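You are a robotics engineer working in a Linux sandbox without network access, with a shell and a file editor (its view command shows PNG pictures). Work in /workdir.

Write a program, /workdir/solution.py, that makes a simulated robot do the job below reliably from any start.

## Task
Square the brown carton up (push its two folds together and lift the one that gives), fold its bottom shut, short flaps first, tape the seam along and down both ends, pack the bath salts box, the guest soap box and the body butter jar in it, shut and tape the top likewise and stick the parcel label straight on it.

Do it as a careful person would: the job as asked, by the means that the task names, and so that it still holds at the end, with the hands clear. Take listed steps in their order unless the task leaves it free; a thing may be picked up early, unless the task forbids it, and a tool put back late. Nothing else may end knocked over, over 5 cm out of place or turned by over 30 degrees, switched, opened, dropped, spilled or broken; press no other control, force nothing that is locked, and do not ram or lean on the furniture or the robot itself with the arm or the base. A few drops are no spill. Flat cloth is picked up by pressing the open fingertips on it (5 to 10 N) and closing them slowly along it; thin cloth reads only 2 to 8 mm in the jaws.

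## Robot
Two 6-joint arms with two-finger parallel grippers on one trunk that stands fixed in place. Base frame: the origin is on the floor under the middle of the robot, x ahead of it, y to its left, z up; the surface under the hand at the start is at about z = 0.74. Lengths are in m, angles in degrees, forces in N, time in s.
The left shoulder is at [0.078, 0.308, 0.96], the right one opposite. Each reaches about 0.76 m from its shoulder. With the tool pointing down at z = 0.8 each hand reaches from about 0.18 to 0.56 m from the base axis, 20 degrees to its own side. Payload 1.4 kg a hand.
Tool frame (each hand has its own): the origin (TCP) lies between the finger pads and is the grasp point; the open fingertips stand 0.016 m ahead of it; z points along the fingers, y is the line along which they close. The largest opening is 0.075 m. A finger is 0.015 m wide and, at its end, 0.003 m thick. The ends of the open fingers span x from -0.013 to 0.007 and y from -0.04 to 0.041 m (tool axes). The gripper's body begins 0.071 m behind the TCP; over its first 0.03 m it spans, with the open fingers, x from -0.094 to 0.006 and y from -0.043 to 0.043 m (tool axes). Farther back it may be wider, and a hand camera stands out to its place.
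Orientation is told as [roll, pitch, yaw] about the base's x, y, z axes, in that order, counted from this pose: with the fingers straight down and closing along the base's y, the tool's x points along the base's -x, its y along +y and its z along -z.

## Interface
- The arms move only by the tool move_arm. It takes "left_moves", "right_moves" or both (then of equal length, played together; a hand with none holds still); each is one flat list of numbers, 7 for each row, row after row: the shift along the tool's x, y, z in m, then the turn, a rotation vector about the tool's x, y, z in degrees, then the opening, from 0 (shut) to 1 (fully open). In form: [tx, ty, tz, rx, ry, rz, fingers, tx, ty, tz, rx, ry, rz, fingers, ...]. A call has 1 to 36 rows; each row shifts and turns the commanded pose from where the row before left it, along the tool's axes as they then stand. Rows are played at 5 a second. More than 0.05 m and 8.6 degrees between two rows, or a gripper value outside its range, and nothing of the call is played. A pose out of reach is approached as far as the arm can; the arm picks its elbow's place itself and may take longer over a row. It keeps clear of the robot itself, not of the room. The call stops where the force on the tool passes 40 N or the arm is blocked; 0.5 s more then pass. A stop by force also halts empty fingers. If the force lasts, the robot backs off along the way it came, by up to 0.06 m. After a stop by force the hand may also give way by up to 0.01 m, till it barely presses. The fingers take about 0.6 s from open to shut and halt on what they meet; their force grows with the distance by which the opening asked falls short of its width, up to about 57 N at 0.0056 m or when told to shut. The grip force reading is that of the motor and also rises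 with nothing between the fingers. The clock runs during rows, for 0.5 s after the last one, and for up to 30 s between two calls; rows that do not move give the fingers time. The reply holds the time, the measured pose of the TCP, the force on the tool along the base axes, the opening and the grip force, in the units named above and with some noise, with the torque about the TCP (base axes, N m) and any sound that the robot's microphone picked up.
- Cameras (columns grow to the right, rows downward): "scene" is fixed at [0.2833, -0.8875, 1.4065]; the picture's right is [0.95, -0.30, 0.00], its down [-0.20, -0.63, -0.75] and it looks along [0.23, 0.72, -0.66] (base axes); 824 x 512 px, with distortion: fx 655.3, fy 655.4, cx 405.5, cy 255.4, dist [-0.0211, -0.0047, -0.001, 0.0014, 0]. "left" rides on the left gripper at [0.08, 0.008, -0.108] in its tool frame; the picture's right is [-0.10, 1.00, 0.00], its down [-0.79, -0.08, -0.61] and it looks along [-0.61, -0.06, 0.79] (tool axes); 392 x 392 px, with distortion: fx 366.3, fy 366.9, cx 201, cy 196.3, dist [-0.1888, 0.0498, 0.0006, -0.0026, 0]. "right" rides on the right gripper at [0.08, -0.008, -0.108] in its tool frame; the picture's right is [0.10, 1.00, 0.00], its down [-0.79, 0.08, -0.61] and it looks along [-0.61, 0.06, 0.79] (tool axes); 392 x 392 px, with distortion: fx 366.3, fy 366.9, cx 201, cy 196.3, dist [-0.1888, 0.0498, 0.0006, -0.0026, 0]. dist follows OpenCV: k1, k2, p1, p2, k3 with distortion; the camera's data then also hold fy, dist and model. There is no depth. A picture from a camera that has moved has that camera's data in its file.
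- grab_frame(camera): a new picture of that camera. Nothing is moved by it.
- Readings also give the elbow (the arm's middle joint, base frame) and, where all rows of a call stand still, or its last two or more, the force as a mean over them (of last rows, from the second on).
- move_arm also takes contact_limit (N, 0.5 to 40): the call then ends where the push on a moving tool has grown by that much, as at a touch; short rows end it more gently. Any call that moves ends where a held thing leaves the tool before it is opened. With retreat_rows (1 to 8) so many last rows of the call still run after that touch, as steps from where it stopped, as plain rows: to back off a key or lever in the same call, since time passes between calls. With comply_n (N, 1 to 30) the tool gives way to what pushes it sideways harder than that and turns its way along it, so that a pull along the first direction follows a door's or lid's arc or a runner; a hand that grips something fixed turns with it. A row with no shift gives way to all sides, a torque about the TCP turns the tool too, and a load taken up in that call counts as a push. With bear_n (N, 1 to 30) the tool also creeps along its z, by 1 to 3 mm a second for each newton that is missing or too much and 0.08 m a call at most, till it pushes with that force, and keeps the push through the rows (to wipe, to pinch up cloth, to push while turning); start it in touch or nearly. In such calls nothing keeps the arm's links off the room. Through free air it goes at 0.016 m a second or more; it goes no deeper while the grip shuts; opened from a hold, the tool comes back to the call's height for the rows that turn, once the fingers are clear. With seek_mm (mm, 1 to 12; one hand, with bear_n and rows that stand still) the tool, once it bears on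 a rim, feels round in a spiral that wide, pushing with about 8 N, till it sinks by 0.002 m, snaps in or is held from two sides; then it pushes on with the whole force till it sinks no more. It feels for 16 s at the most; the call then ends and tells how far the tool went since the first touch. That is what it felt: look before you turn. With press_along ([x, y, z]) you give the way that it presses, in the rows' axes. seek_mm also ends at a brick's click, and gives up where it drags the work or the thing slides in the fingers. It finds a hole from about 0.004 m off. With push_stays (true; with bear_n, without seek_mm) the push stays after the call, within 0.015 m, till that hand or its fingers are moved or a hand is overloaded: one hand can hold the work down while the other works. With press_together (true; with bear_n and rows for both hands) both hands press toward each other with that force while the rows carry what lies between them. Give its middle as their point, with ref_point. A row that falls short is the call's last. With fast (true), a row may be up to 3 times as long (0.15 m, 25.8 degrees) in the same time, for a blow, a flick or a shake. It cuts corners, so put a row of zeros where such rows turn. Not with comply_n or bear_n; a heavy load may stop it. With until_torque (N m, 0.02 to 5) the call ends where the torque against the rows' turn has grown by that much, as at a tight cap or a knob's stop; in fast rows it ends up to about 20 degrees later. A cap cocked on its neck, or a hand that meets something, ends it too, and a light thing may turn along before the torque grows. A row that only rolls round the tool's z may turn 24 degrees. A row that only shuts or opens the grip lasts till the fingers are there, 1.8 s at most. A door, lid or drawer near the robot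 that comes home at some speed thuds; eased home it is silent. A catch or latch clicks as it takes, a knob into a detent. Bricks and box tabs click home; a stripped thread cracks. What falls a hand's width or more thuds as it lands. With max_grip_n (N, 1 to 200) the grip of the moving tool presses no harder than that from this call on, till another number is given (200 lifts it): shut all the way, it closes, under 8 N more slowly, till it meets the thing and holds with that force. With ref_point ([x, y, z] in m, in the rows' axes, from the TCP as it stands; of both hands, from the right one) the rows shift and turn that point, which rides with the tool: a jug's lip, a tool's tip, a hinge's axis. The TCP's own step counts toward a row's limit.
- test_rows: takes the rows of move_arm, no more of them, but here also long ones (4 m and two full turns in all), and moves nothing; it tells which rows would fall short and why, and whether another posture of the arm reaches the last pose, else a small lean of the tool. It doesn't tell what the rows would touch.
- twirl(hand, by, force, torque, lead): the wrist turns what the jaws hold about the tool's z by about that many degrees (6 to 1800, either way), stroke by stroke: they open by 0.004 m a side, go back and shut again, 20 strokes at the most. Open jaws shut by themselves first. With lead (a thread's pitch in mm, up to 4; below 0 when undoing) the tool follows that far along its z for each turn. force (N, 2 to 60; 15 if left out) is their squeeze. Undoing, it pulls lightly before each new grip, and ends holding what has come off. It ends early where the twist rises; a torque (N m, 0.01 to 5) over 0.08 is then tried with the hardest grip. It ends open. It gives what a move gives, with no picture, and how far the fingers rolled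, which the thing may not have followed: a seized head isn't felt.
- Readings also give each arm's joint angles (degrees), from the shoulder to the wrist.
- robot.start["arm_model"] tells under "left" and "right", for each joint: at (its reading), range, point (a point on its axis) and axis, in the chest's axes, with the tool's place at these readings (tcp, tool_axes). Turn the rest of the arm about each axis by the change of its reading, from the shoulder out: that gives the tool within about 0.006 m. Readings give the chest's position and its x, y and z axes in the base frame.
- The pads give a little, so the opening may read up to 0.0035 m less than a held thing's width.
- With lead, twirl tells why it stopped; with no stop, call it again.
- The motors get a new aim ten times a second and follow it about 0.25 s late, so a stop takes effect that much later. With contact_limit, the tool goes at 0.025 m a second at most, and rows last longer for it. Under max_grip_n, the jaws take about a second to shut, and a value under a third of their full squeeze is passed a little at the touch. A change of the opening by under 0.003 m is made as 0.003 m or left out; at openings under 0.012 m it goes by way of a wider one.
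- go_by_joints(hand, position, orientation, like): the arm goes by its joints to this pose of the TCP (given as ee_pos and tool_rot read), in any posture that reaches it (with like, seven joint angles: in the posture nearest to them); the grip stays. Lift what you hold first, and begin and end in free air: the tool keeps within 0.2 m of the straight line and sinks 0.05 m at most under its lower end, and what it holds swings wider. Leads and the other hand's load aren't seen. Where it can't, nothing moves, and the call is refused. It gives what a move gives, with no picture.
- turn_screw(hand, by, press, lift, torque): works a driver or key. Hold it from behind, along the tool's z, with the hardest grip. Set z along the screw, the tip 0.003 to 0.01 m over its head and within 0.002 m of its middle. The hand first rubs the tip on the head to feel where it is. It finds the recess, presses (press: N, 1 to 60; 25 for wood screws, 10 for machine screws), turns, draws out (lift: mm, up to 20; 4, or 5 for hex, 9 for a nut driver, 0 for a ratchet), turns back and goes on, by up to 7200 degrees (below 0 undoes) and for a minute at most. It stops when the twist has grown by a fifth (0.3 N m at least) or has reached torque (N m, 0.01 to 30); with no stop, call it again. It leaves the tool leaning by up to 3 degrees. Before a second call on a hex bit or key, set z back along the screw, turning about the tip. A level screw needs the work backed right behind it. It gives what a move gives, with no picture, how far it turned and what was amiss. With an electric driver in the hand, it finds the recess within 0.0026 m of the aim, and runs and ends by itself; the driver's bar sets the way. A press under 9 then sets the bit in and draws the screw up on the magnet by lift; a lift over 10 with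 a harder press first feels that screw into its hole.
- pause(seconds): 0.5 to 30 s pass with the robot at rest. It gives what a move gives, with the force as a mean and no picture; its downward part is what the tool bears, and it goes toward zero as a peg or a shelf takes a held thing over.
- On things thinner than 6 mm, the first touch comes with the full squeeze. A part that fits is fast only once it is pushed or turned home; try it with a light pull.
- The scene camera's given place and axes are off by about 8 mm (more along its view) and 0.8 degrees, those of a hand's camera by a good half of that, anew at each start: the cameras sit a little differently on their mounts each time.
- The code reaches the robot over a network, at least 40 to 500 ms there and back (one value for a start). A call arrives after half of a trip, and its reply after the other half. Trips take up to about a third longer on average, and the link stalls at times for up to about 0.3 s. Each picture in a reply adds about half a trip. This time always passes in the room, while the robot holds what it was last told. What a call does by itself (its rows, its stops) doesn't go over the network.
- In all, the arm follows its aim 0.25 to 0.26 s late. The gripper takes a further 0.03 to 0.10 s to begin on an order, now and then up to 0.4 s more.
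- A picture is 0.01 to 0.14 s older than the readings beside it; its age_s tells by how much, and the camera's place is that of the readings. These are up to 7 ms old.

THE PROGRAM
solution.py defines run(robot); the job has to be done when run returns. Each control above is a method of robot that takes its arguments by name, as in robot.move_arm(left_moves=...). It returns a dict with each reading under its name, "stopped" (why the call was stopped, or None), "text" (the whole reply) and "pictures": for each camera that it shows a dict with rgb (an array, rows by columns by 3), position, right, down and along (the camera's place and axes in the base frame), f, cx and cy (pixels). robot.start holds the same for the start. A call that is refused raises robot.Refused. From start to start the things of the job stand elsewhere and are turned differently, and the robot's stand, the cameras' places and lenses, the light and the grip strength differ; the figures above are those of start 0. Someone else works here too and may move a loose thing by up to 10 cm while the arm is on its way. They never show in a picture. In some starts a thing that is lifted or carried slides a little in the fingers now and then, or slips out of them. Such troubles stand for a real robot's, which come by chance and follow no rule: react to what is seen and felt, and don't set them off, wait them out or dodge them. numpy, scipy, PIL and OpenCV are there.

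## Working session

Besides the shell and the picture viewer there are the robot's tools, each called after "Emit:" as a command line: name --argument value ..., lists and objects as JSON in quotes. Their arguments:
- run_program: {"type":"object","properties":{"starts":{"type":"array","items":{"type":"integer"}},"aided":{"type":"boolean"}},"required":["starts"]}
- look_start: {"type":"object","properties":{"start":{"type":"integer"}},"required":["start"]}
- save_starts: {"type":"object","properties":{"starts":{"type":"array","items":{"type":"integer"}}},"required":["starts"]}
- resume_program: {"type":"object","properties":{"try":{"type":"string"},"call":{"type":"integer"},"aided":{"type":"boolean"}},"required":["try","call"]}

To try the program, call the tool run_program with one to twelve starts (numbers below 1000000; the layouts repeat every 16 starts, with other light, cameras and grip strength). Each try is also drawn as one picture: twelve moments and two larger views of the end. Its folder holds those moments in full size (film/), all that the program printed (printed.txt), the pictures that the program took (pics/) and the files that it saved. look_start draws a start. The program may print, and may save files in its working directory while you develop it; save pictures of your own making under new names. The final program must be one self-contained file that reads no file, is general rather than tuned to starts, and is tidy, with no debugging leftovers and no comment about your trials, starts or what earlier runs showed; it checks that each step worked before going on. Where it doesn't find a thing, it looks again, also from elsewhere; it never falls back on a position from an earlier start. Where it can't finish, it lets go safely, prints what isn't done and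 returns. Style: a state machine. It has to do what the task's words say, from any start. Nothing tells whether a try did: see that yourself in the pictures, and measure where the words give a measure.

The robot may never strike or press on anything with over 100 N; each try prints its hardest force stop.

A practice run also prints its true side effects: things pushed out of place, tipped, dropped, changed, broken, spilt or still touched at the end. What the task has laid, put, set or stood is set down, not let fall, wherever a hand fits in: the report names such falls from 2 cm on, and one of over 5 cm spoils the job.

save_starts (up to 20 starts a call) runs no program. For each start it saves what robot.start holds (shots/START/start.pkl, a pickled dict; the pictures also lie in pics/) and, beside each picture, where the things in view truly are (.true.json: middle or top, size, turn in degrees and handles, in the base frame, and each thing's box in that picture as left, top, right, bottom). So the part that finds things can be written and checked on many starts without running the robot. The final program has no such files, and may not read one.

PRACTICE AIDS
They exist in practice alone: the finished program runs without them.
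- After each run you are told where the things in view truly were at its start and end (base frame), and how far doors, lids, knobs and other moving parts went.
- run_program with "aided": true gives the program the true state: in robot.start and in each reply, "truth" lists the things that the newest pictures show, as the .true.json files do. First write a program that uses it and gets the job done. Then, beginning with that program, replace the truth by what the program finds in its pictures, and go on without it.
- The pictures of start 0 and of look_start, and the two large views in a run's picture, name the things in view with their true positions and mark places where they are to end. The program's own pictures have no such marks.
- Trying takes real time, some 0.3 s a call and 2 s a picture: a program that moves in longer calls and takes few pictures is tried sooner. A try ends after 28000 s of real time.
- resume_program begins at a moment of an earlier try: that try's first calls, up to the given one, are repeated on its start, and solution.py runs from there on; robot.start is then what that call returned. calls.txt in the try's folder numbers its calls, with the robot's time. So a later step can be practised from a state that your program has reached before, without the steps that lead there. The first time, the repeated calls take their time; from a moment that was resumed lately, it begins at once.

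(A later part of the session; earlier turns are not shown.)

View /workdir/v/a.png

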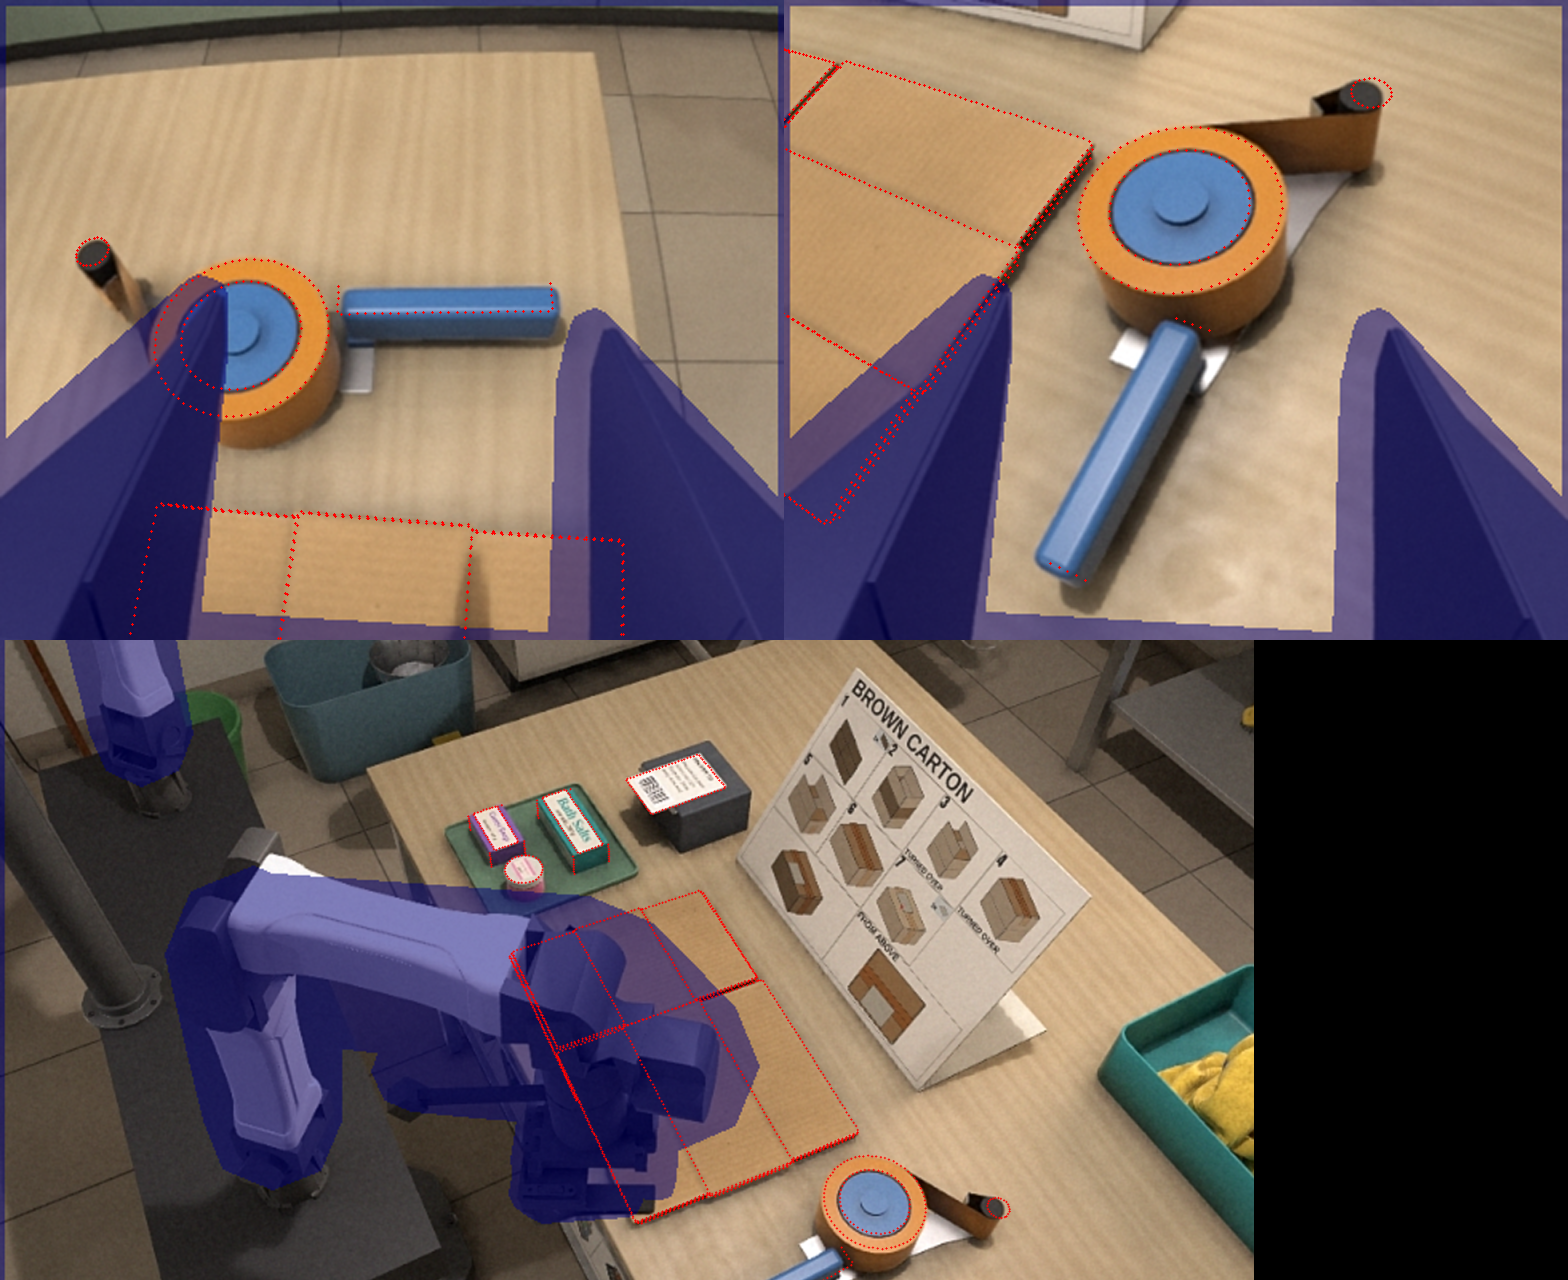

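```bash
cd /workdir; ls; wc -l p/*.py; cat mk.sh
```

```text
__pycache__
b.sh
crop.py
dry.py
dry1.py
exp
last.sh
lib0.py
lib1.py
mk.sh
mont.py
p
pics
runs
shots
solution.py
src
start0
tools.py
v
   72 p/a_geometry.py
  174 p/b_kinematics.py
  127 p/c_motion.py
  200 p/d_vision.py
   37 p/dev.py
  123 p/e_things.py
  128 p/f_eyes.py
  861 total
#!/bin/bash
# mk.sh [-m mark.pkl] extra files : dev build of solution.py from p/[a-z]_*.py
cd /workdir; H="MARK=None"
if [ "$1" = -m ]; then H="MARK='$(python3 -c "print(open('$2','rb').read().hex())")'"; shift; shift; fi
cat p/[a-z]_*.py p/dev.py > lib1.py
(cat lib1.py; echo "$H"; cat "$@") > solution.py; python3 -m py_compile solution.py
```

```bash
cd /workdir; cat p/a_geometry.py p/b_kinematics.py
```

```text
import math

import cv2
import numpy as np
from scipy.optimize import least_squares
from scipy.spatial.transform import Rotation

# ---------------------------------------------------------------- geometry

UP = np.array([0.0, 0.0, 1.0])
DOWN = np.diag([-1.0, 1.0, -1.0])
TABLE = 0.74


def sind(a):
    return math.sin(math.radians(a))


def cosd(a):
    return math.cos(math.radians(a))


def norm(v):
    return float(np.linalg.norm(v))


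def unit(v):
    return np.asarray(v, float) / norm(v)


def cross(a, b):
    return np.array([a[1] * b[2] - a[2] * b[1], a[2] * b[0] - a[0] * b[2], a[0] * b[1] - a[1] * b[0]], float)


def heading(a):
    return np.array([cosd(a), sind(a), 0.0])


def bearing(v):
    return math.degrees(math.atan2(v[1], v[0]))


def wrap(a, period=360):
    return (a + period / 2) % period - period / 2


def rot(v):
    return cv2.Rodrigues(np.radians(np.asarray(v, float)))[0]


def rotvec(R):
    return np.degrees(Rotation.from_matrix(R).as_rotvec())


def aim(z, y=None, x=None):
    """Tool axes from the fingers' direction and either the closing line or the camera's side."""
    z = unit(z)
    y = cross(z, x) if y is None else np.asarray(y, float)
    y = unit(y - z * (z @ y))
    return np.column_stack([cross(y, z), y, z])


class Box:
    def __init__(self, centre, axes, half):
        self.centre, self.half = np.asarray(centre, float), np.asarray(half, float)
        self.axes = rot(axes * UP) if np.isscalar(axes) else axes

    def distance(self, points):
        d = np.abs((points - self.centre) @ self.axes) - self.half
        return np.sqrt((np.maximum(d, 0) ** 2).sum(-1)) + np.minimum(d.max(-1), 0)


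# ---------------------------------------------------------------- the arms' shape and reach

LEFT, RIGHT = 1, -1
UPPER_ARM, FOREARM, FOREARM_BEND, WRIST = 0.264, 0.2522, 13.76, 0.074
TCP_FROM_WRIST = np.array([0.044, 0.0, 0.1663])
JOINT_LOW = np.array([-90.0, -25, 26, -88, 2, -118])
JOINT_HIGH = np.array([100.0, 118, 155, 88, 178, 118])
JOINT_WEIGHTS = np.array([2, 2, 1.5, 1, 1, 0.6])
TIP = np.array([0.0, 0.0, 0.016])
PLATFORM = Box([0, 0, 0.8], 0, [0.18, 0.44, 0.095])
FINGER = np.array([(0.006, 0.0205, -0.045), (0.006, 0.0068, -0.0127), (0.005, 0.0025, 0.016), (0.004, 0, 0.016),
                   (-0.009, 0, 0.014), (-0.042, 0, -0.035)])
FOREARM_BALLS = 6
ARM_ERRORS = 27


def arm_base(side):
    return np.array([0.06, 0.3 * side, 0.96])


def inverse(side, p, R):
    """The six joint angles for a tool pose, or for many; beyond reach they run past their limits."""
    w, x, z = (p - R @ TCP_FROM_WRIST - arm_base(side)).T, R[..., 0].T, R[..., 2].T
    azimuth = np.arctan2(w[1], w[0])
    c, s = np.cos(azimuth), np.sin(azimuth)
    pitch, swing = np.arctan2(c * z[0] + s * z[1], z[2]) % math.tau, np.arcsin(np.clip(c * z[1] - s * z[0], -1, 1))
    r, h = np.hypot(w[0], w[1]) - 0.02 - WRIST * np.sin(pitch), w[2] - WRIST * np.cos(pitch)
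    stretch = (r * r + h * h - UPPER_ARM ** 2 - FOREARM ** 2) / (2 * UPPER_ARM * FOREARM)
    bend = np.arccos(np.clip(stretch, -1, 0.98))
    shoulder = np.arctan2(r, h) - np.arctan2(FOREARM * np.sin(bend), UPPER_ARM + FOREARM * np.cos(bend))
    out, lateral = c * x[0] + s * x[1], c * x[1] - s * x[0]
    roll = np.arctan2(np.cos(swing) * lateral - np.sin(swing) * (out * np.sin(pitch) + x[2] * np.cos(pitch)),
                      out * np.cos(pitch) - x[2] * np.sin(pitch))
    joints = [-side * azimuth, shoulder, bend - 3.5 * np.maximum(stretch - 0.98, 0), pitch - bend - shoulder,
              side * swing, -side * roll]
    return np.degrees(joints).T + [0, 0, FOREARM_BEND, -FOREARM_BEND, 90, 0]


def forward(side, joints):
    """Tool places, tool axes, and elbow, wrist pitch, wrist yaw and wrist motor places for rows of joint angles."""
    q = np.radians(np.atleast_2d(joints)).T[..., None]
    azimuth, pitch, swing, roll = -side * q[0], q[1] + q[2] + q[3], side * (q[4] - math.pi / 2), -side * q[5]
    out = np.hstack([np.cos(azimuth), np.sin(azimuth), 0 * azimuth])
    lateral = np.hstack([-np.sin(azimuth), np.cos(azimuth), 0 * azimuth])

    def link(a):
        return out * np.sin(a) + UP * np.cos(a)

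    elbow = arm_base(side) + 0.02 * out + UPPER_ARM * link(q[1])
    wrist = elbow + FOREARM * link(q[1] + q[2] - math.radians(FOREARM_BEND))
    along, behind = link(pitch), link(pitch + math.pi / 2)
    z = np.cos(swing) * along + np.sin(swing) * lateral
    y0 = np.cos(swing) * lateral - np.sin(swing) * along
    R = np.stack([np.cos(roll) * behind + np.sin(roll) * y0, np.cos(roll) * y0 - np.sin(roll) * behind, z], -1)
    yaw_axis = wrist + WRIST * along
    return yaw_axis + R @ TCP_FROM_WRIST, R, (elbow, wrist, yaw_axis, yaw_axis - 0.058 * behind)


def bending(side, joints):
    """How the joints may stand off their readings: one row of angles for each unknown of the calibration."""
    p, R, (_, wrist, yaw_axis, motor) = forward(side, joints)
    hand = p[0] + R[0] @ [-0.035, 0, -0.11]
    out = heading(-side * joints[0])
    levers = [0, (wrist[0] - arm_base(side)) @ out / 0.3, 0, (hand - wrist[0]) @ out / 0.12,
              side * unit(yaw_axis[0] - motor[0]) @ cross(hand - yaw_axis[0], UP) / 0.08, 0]
    angles = np.radians(joints - (JOINT_LOW + JOINT_HIGH) / 2)
    return np.vstack([2 * np.eye(6), 0.6 * np.diag(np.sin(angles)), 0.6 * np.diag(np.cos(angles)),
                      0.6 * np.diag(levers)[[1, 3, 4]]])


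def calibrated(side, joints, errors):
    """The tool's true pose at these joint readings; the last six errors shift and turn the tool itself."""
    p, R, _ = forward(side, joints + errors[:-6] @ bending(side, joints))
    return p[0] + R[0] @ (0.005 * errors[-6:-3]), R[0] @ rot(0.4 * errors[-3:])


def slack(joints):
    return np.minimum(joints - JOINT_LOW, JOINT_HIGH - joints)


def hand_balls(opening, tips=True):
    """Rows of (x, y, z, radius) in tool axes that outline the hand."""
    gap = 0.0375 * opening
    slices = ((0.016, 0.003, -0.008), (-0.005, 0.010, -0.027), (-0.03, 0.019, -0.05), (-0.055, 0.028, -0.07))
    balls = [(x, s * (gap + thick), z, 0) for z, thick, back in slices[0 if tips else 2:]
             for s in (-1, 1) for x in (0.006, back)]
    balls += [(-0.094, s * (gap + 0.012), -0.056, 0) for s in (-1, 1)]
    balls += [(x, y, z, 0) for x in (0.006, -0.044, -0.094) for y in (-0.045, 0, 0.045) for z in (-0.06, -0.09)]
    balls += [(-0.044, 0, -0.12, 0.032), (-0.044, 0, -0.16, 0.032)]
    balls += [(0.025, 0, -0.12, 0.005), (0.055, 0, -0.12, 0.005), (0.093, 0, -0.124, 0.02)]
    return np.array(balls)


def arm_parts(side, p, R, opening):
    """The arm as convex pieces: (points, radius) each."""
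    elbow, wrist, yaw_axis, motor = (place[0] for place in forward(side, inverse(side, p, R))[2])
    finger = np.vstack([FINGER, (0.006, 0, -0.07), (0.006, 0.03, -0.07), (-0.07, 0, -0.07), (-0.07, 0.03, -0.07)])
    finger = finger + [0, 0.0375 * opening, 0]
    slab = np.array([(x, y, z) for x in (-0.094, 0.006) for y in (-0.05, 0.05) for z in (-0.062, -0.09)])
    hand = [(finger, 0.003), (finger * [1, -1, 1], 0.003), (slab, 0.002), ([(-0.044, 0, -0.11), (-0.044, 0, -0.17)], 0.04),
            ([(0, 0, -0.12), (0.093, 0, -0.124)], 0.022)]
    limbs = [([wrist, yaw_axis, motor], 0.05), ([elbow, wrist], 0.05), ([arm_base(side), elbow], 0.055)]
    return [(p + np.array(points) @ R.T, radius) for points, radius in hand] + [(np.array(a), r) for a, r in limbs]


def arm_balls(side, joints, hand):
    """Centres and radii of balls along the forearm, the wrist and the hand, for rows of joint angles."""
    p, R, (elbow, wrist, yaw_axis, motor) = forward(side, joints)
    shares = np.linspace(0, 1, FOREARM_BALLS)[:, None]
    limbs = [elbow[:, None] + shares * (wrist - elbow)[:, None], np.stack([(wrist + yaw_axis) / 2, yaw_axis, motor], 1)]
    centres = np.concatenate(limbs + [p[:, None] + hand[:, :3] @ R.transpose(0, 2, 1)], 1)
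    return centres, np.concatenate([[0.035] * FOREARM_BALLS, [0.04, 0.04, 0.035], hand[:, 3]])


def clearance(side, joints, hand, boxes, other=None):
    """Each ball's distance from the table, the boxes and the other arm's balls."""
    centres, radii = arm_balls(side, joints, hand)
    d = np.min([centres[..., 2] - TABLE] + [box.distance(centres) for box in (PLATFORM, *boxes)], 0)
    if other is not None:
        theirs, their_radii = other[0][0], other[1]
        squared = (centres ** 2).sum(-1)[..., None] + (theirs ** 2).sum(-1) - 2 * centres @ theirs.T
        forearm = (np.arange(len(radii)) < FOREARM_BALLS)[:, None] | (np.arange(len(theirs)) < FOREARM_BALLS)
        d = np.minimum(d, (np.sqrt(np.maximum(squared, 0)) - their_radii - np.where(forearm, 0.045, 0.015)).min(-1))
    return d - radii


def fit_pose(side, point, wish, offset=TIP, opening=0.0, boxes=(), other=None, weight=1.0, gap=0.012, start=None,
             hand=None):
    """The pose nearest to the wished axes that has the hand's point `offset` at `point`, in reach and clear."""
    hand = hand_balls(opening, tips=False) if hand is None else hand

    def cost(x):
        R = wish @ rot(x)
        joints = inverse(side, point - R @ offset, R)
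        room = clearance(side, joints, hand, boxes, other)[0]
        return np.concatenate([0.1 * x * weight, 2 * np.maximum(4 - slack(joints), 0), 500 * np.maximum(gap - room, 0)])

    first = np.zeros(3) if start is None else rotvec(wish.T @ start)
    R = wish @ rot(least_squares(cost, first, x_scale=10, max_nfev=40, ftol=1e-3).x)
    return point - R @ offset, R, opening


def plan_route(side, start, goal, hand, boxes, other):
    """Joint way points from start to goal that keep clear, and by how much they fail to."""
    shares = np.linspace(0, 1, 9)[1:, None]
    ends = clearance(side, np.array([start, goal]), hand, boxes, other)
    end_places = arm_balls(side, np.array([start, goal]), hand)[0]

    def judge(vias):
        knots = np.concatenate([np.tile(start, (len(vias), 1, 1)), vias, np.tile(goal, (len(vias), 1, 1))], 1)
        legs = np.diff(knots, axis=1)
        joints = (knots[:, :-1, None] + shares * legs[:, :, None]).reshape(-1, 6)
        places = arm_balls(side, joints, hand)[0]
        need = np.minimum(0.035, (ends[:, None] + 0.3 * np.linalg.norm(places - end_places[:, None], axis=-1)).min(0))
        room = clearance(side, joints, hand, boxes, other)
        lack = np.maximum(need - room, 0).max(1).reshape(len(vias), -1)
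        hit = np.maximum(np.minimum(need - 0.01, 0.008) - room, 0).max(1).reshape(len(vias), -1)
        length = np.linalg.norm(legs * JOINT_WEIGHTS, axis=-1).sum(1)
        return length + 2000 * lack.sum(1) + 20000 * hit.sum(1), hit.max(1), lack.max(1)

    best = (start + np.array([[1 / 3], [2 / 3]]) * (goal - start))[None]
    scores = judge(best)
    if scores[2][0] > 0.003:
        random = np.random.default_rng(0)
        for spread in (35, 30, 20, 14, 9, 6, 4):
            noise = random.normal(size=(40, 2, 6)) + random.normal(size=(40, 1, 6))
            tries = best[random.integers(len(best), size=40)] + noise * spread * [0.4, 0.5, 0.6, 0.7, 0.6, 0.6]
            tries = np.concatenate([best, np.clip(tries, JOINT_LOW + 3, JOINT_HIGH - 3)])
            scores = judge(tries)
            order = np.argsort(scores[0])[:4]
            best, scores = tries[order], [s[order] for s in scores]
    return [*best[0], goal], scores[1][0]
```

```bash
cd /workdir; cat p/c_motion.py p/dev.py
```

```text
# ---------------------------------------------------------------- moving

class Trouble(Exception):
    """A step did not go as it should."""


def axes_from_reading(angles):
    return Rotation.from_euler('xyz', angles, degrees=True).as_matrix() @ DOWN


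class Arm:
    def __init__(self, side, reply):
        self.side, self.name = side, 'left' if side == LEFT else 'right'
        self.load = np.zeros((0, 4))
        self.errors = np.zeros(ARM_ERRORS)
        self.read(reply)
        self.opening = min(self.width / 0.075, 1.0)
        self.restart()

    def read(self, reply):
        self.reading = np.array(reply[self.name + '_ee_pos']), axes_from_reading(reply[self.name + '_tool_rot'])
        self.force, self.torque = (np.array(reply[self.name + key]) for key in ('_wrist_force', '_torque'))
        self.width = reply[self.name + '_gripper_width']
        self.joints = inverse(self.side, *self.reading)
        self.p, self.R = calibrated(self.side, self.joints, self.errors)

    def restart(self):
        self.command = self.reading
        self.goal = (self.p, self.R, self.opening)

    def joints_for(self, p, R):
        """The joint readings at which the tool truly has this pose."""
        R = R @ rot(-0.4 * self.errors[-3:])
        joints = inverse(self.side, p - R @ (0.005 * self.errors[-6:-3]), R)
        return joints - self.errors[:-6] @ bending(self.side, joints)

    def command_for(self, p, R):
        places, axes, _ = forward(self.side, self.joints_for(p, R))
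        return places[0], axes[0]

    def shape(self, opening=None):
        return np.vstack([hand_balls(self.opening if opening is None else opening), self.load])

    def balls(self, pose=None):
        p, R, opening = pose or (self.p, self.R, self.opening)
        return arm_balls(self.side, inverse(self.side, p, R), self.shape(opening))

    def tip(self, offset=TIP):
        return self.p + self.R @ offset


class Hands:
    def __init__(self, robot):
        self.robot = robot
        self.left, self.right = Arm(LEFT, robot.start), Arm(RIGHT, robot.start)
        self.heard = ''

    def other(self, arm):
        return self.right if arm is self.left else self.left

    def take(self, reply):
        for arm in (self.left, self.right):
            if arm.name + '_ee_pos' in reply:
                arm.read(reply)
        self.heard += ' '.join(line for line in reply['text'].split('\n') if 'heard' in line)
        return reply

    def wait(self, seconds):
        self.take(self.robot.pause(seconds=seconds))

    def move(self, left=None, right=None, step=0.04, turn=7.5, **options):
        """Straight lines through way points (place, axes, opening); None keeps a part, and both hands keep pace."""
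        ways = {arm: way if isinstance(way, list) else [way]
                for arm, way in ((self.left, left), (self.right, right)) if way is not None}
        poses = {arm: [arm.goal] for arm in ways}
        for points in zip(*ways.values()):
            legs = []
            for arm, point in zip(ways, points):
                last = poses[arm][-1]
                p, R, opening = (old if new is None else new for old, new in zip(last, (*point, None, None)))
                legs.append((last, p - last[0], rotvec(last[1].T @ R), opening))
            count = max(1, *(math.ceil(max(norm(shift) / step, norm(spin) / turn)) for _, shift, spin, _ in legs))
            for arm, (last, shift, spin, opening) in zip(ways, legs):
                poses[arm] += [(last[0] + shift * i / count, last[1] @ rot(spin * i / count), opening)
                               for i in range(1, count + 1)]
        for first in range(1, len(poses[arm]), 30):
            self.play({arm: poses[arm][first:first + 30] for arm in ways}, options)

    def play(self, poses, options):
        moves = {}
        for arm, rows in poses.items():
            moves[arm.name + '_moves'] = flat = []
            for p, R, opening in rows:
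                (p0, R0), (p1, R1) = arm.command, arm.command_for(p, R)
                shift, spin = R0.T @ (p1 - p0), rotvec(R0.T @ R1)
                shift, spin = shift / max(1, norm(shift) / 0.0495), spin / max(1, norm(spin) / 8.5)
                flat += [float(x) for x in (*shift, *spin, opening)]
                arm.command, arm.goal, arm.opening = (p0 + R0 @ shift, R0 @ rot(spin)), (p, R, opening), opening
        reply = self.take(self.robot.move_arm(**moves, **options))
        if reply['stopped'] or 'out of reach' in reply['text']:
            for arm in poses:
                arm.restart()
            raise Trouble(reply['stopped'] or 'a pose was out of reach')

    def go(self, arm, way, **options):
        self.move(**{arm.name: way}, **options)

    def route(self, arm, pose, boxes):
        """Way points to the pose through free air."""
        p, R, opening = pose
        joints = inverse(arm.side, *arm.goal[:2])
        knots, hit = plan_route(arm.side, joints, inverse(arm.side, p, R), arm.shape(max(opening, arm.opening)), boxes,
                                self.other(arm).balls())
        if hit > 0.008:
            raise Trouble('no clear way for the ' + arm.name + ' arm')
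        places, axes, _ = forward(arm.side, np.vstack([np.linspace(a, b, 40) for a, b in zip([joints, *knots], knots)]))
        way, last = [], 0
        for i in range(1, len(places) - 1):
            if norm(places[i + 1] - places[last]) > 0.04 or (axes[i + 1] * axes[last]).sum() < 1 + 2 * cosd(7.5):
                way.append((places[i], axes[i], opening))
                last = i
        return way + [pose]

    def travel(self, arm, pose, boxes, then=()):
        self.go(arm, self.route(arm, pose, boxes) + list(then))


import pickle, builtins, time
np.set_printoptions(precision=4, suppress=True, linewidth=200)
def I(a): return '('+','.join(str(int(round(x))) for x in a)+')'
def log(*a):
    with open('log.txt','a') as f: builtins.print(*a,file=f)
class Spy:
    """dev wrapper: counts and records the calls"""
    def __init__(s,robot):
        s.robot=robot; s.Refused=robot.Refused; s.start=robot.start; s.n=0; s.truth={}; s.hands=None; s.state=None; s.t=0; s.note(s.start,'start',{})
    def note(s,r,name,kw):
        for t in r.get('truth') or []: s.truth[t['name']]=t
        s.t=r.get('time',s.t)
        d={k:v for k,v in r.items() if k not in('pictures','arm_model')}
        d['pictures']={c:{k:v for k,v in p.items() if k!='rgb'} for c,p in (r.get('pictures') or {}).items()}
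        if s.hands: d['cmd']={a.name:(a.command,a.goal) for a in (s.hands.left,s.hands.right)}
        pickle.dump(dict(d,n=s.n,call=name,kw=kw),open('obs.pkl','ab'))
        return r
    def __getattr__(s,name):
        def call(**kw):
            s.n+=1; r=s.note(getattr(s.robot,name)(**kw),name,kw)
            if name=='move_arm' and s.hands:
                extra=[l for l in r['text'].split('\n') if not l.startswith(('time','left_','right_','chest','left joints','right joints','stops so far'))]
                out=[]
                for a in (s.hands.left,s.hands.right):
                    if a.name+'_moves' in kw:
                        p=np.array(r[a.name+'_ee_pos']); out.append(f"{a.name[0].upper()} p{I(p*1000)} e{I((p-a.command[0])*1000)} f{I(r[a.name+'_wrist_force'])} w{r[a.name+'_gripper_width']*1000:.0f}")
                log(f'#{s.n} t{r["time"]:.0f}',*out,' | '.join(extra)[:260])
            return r
        return call
    def mark(s,name,state):
        pickle.dump(dict(n=s.n,truth=s.truth,state=state),open(f'mark_{name}.pkl','wb')); log('MARK',name,s.n)
    def carton(s):
        T=s.truth; c=T.get('brown carton')
        if not c: return
        out=[f"{''.join(w[0] for w in n.split()[2:])}={t['now']:.0f}" for n,t in T.items() if n.startswith('brown carton ') and 'now' in t and abs(t['now'])>2.5]
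        k=T.get('brown carton back wall',c)
        log('   carton',I((np.array(c['centre'])+k['centre'])*500),c.get('yaw'),c.get('tilt'),' '.join(sorted(out)))
```

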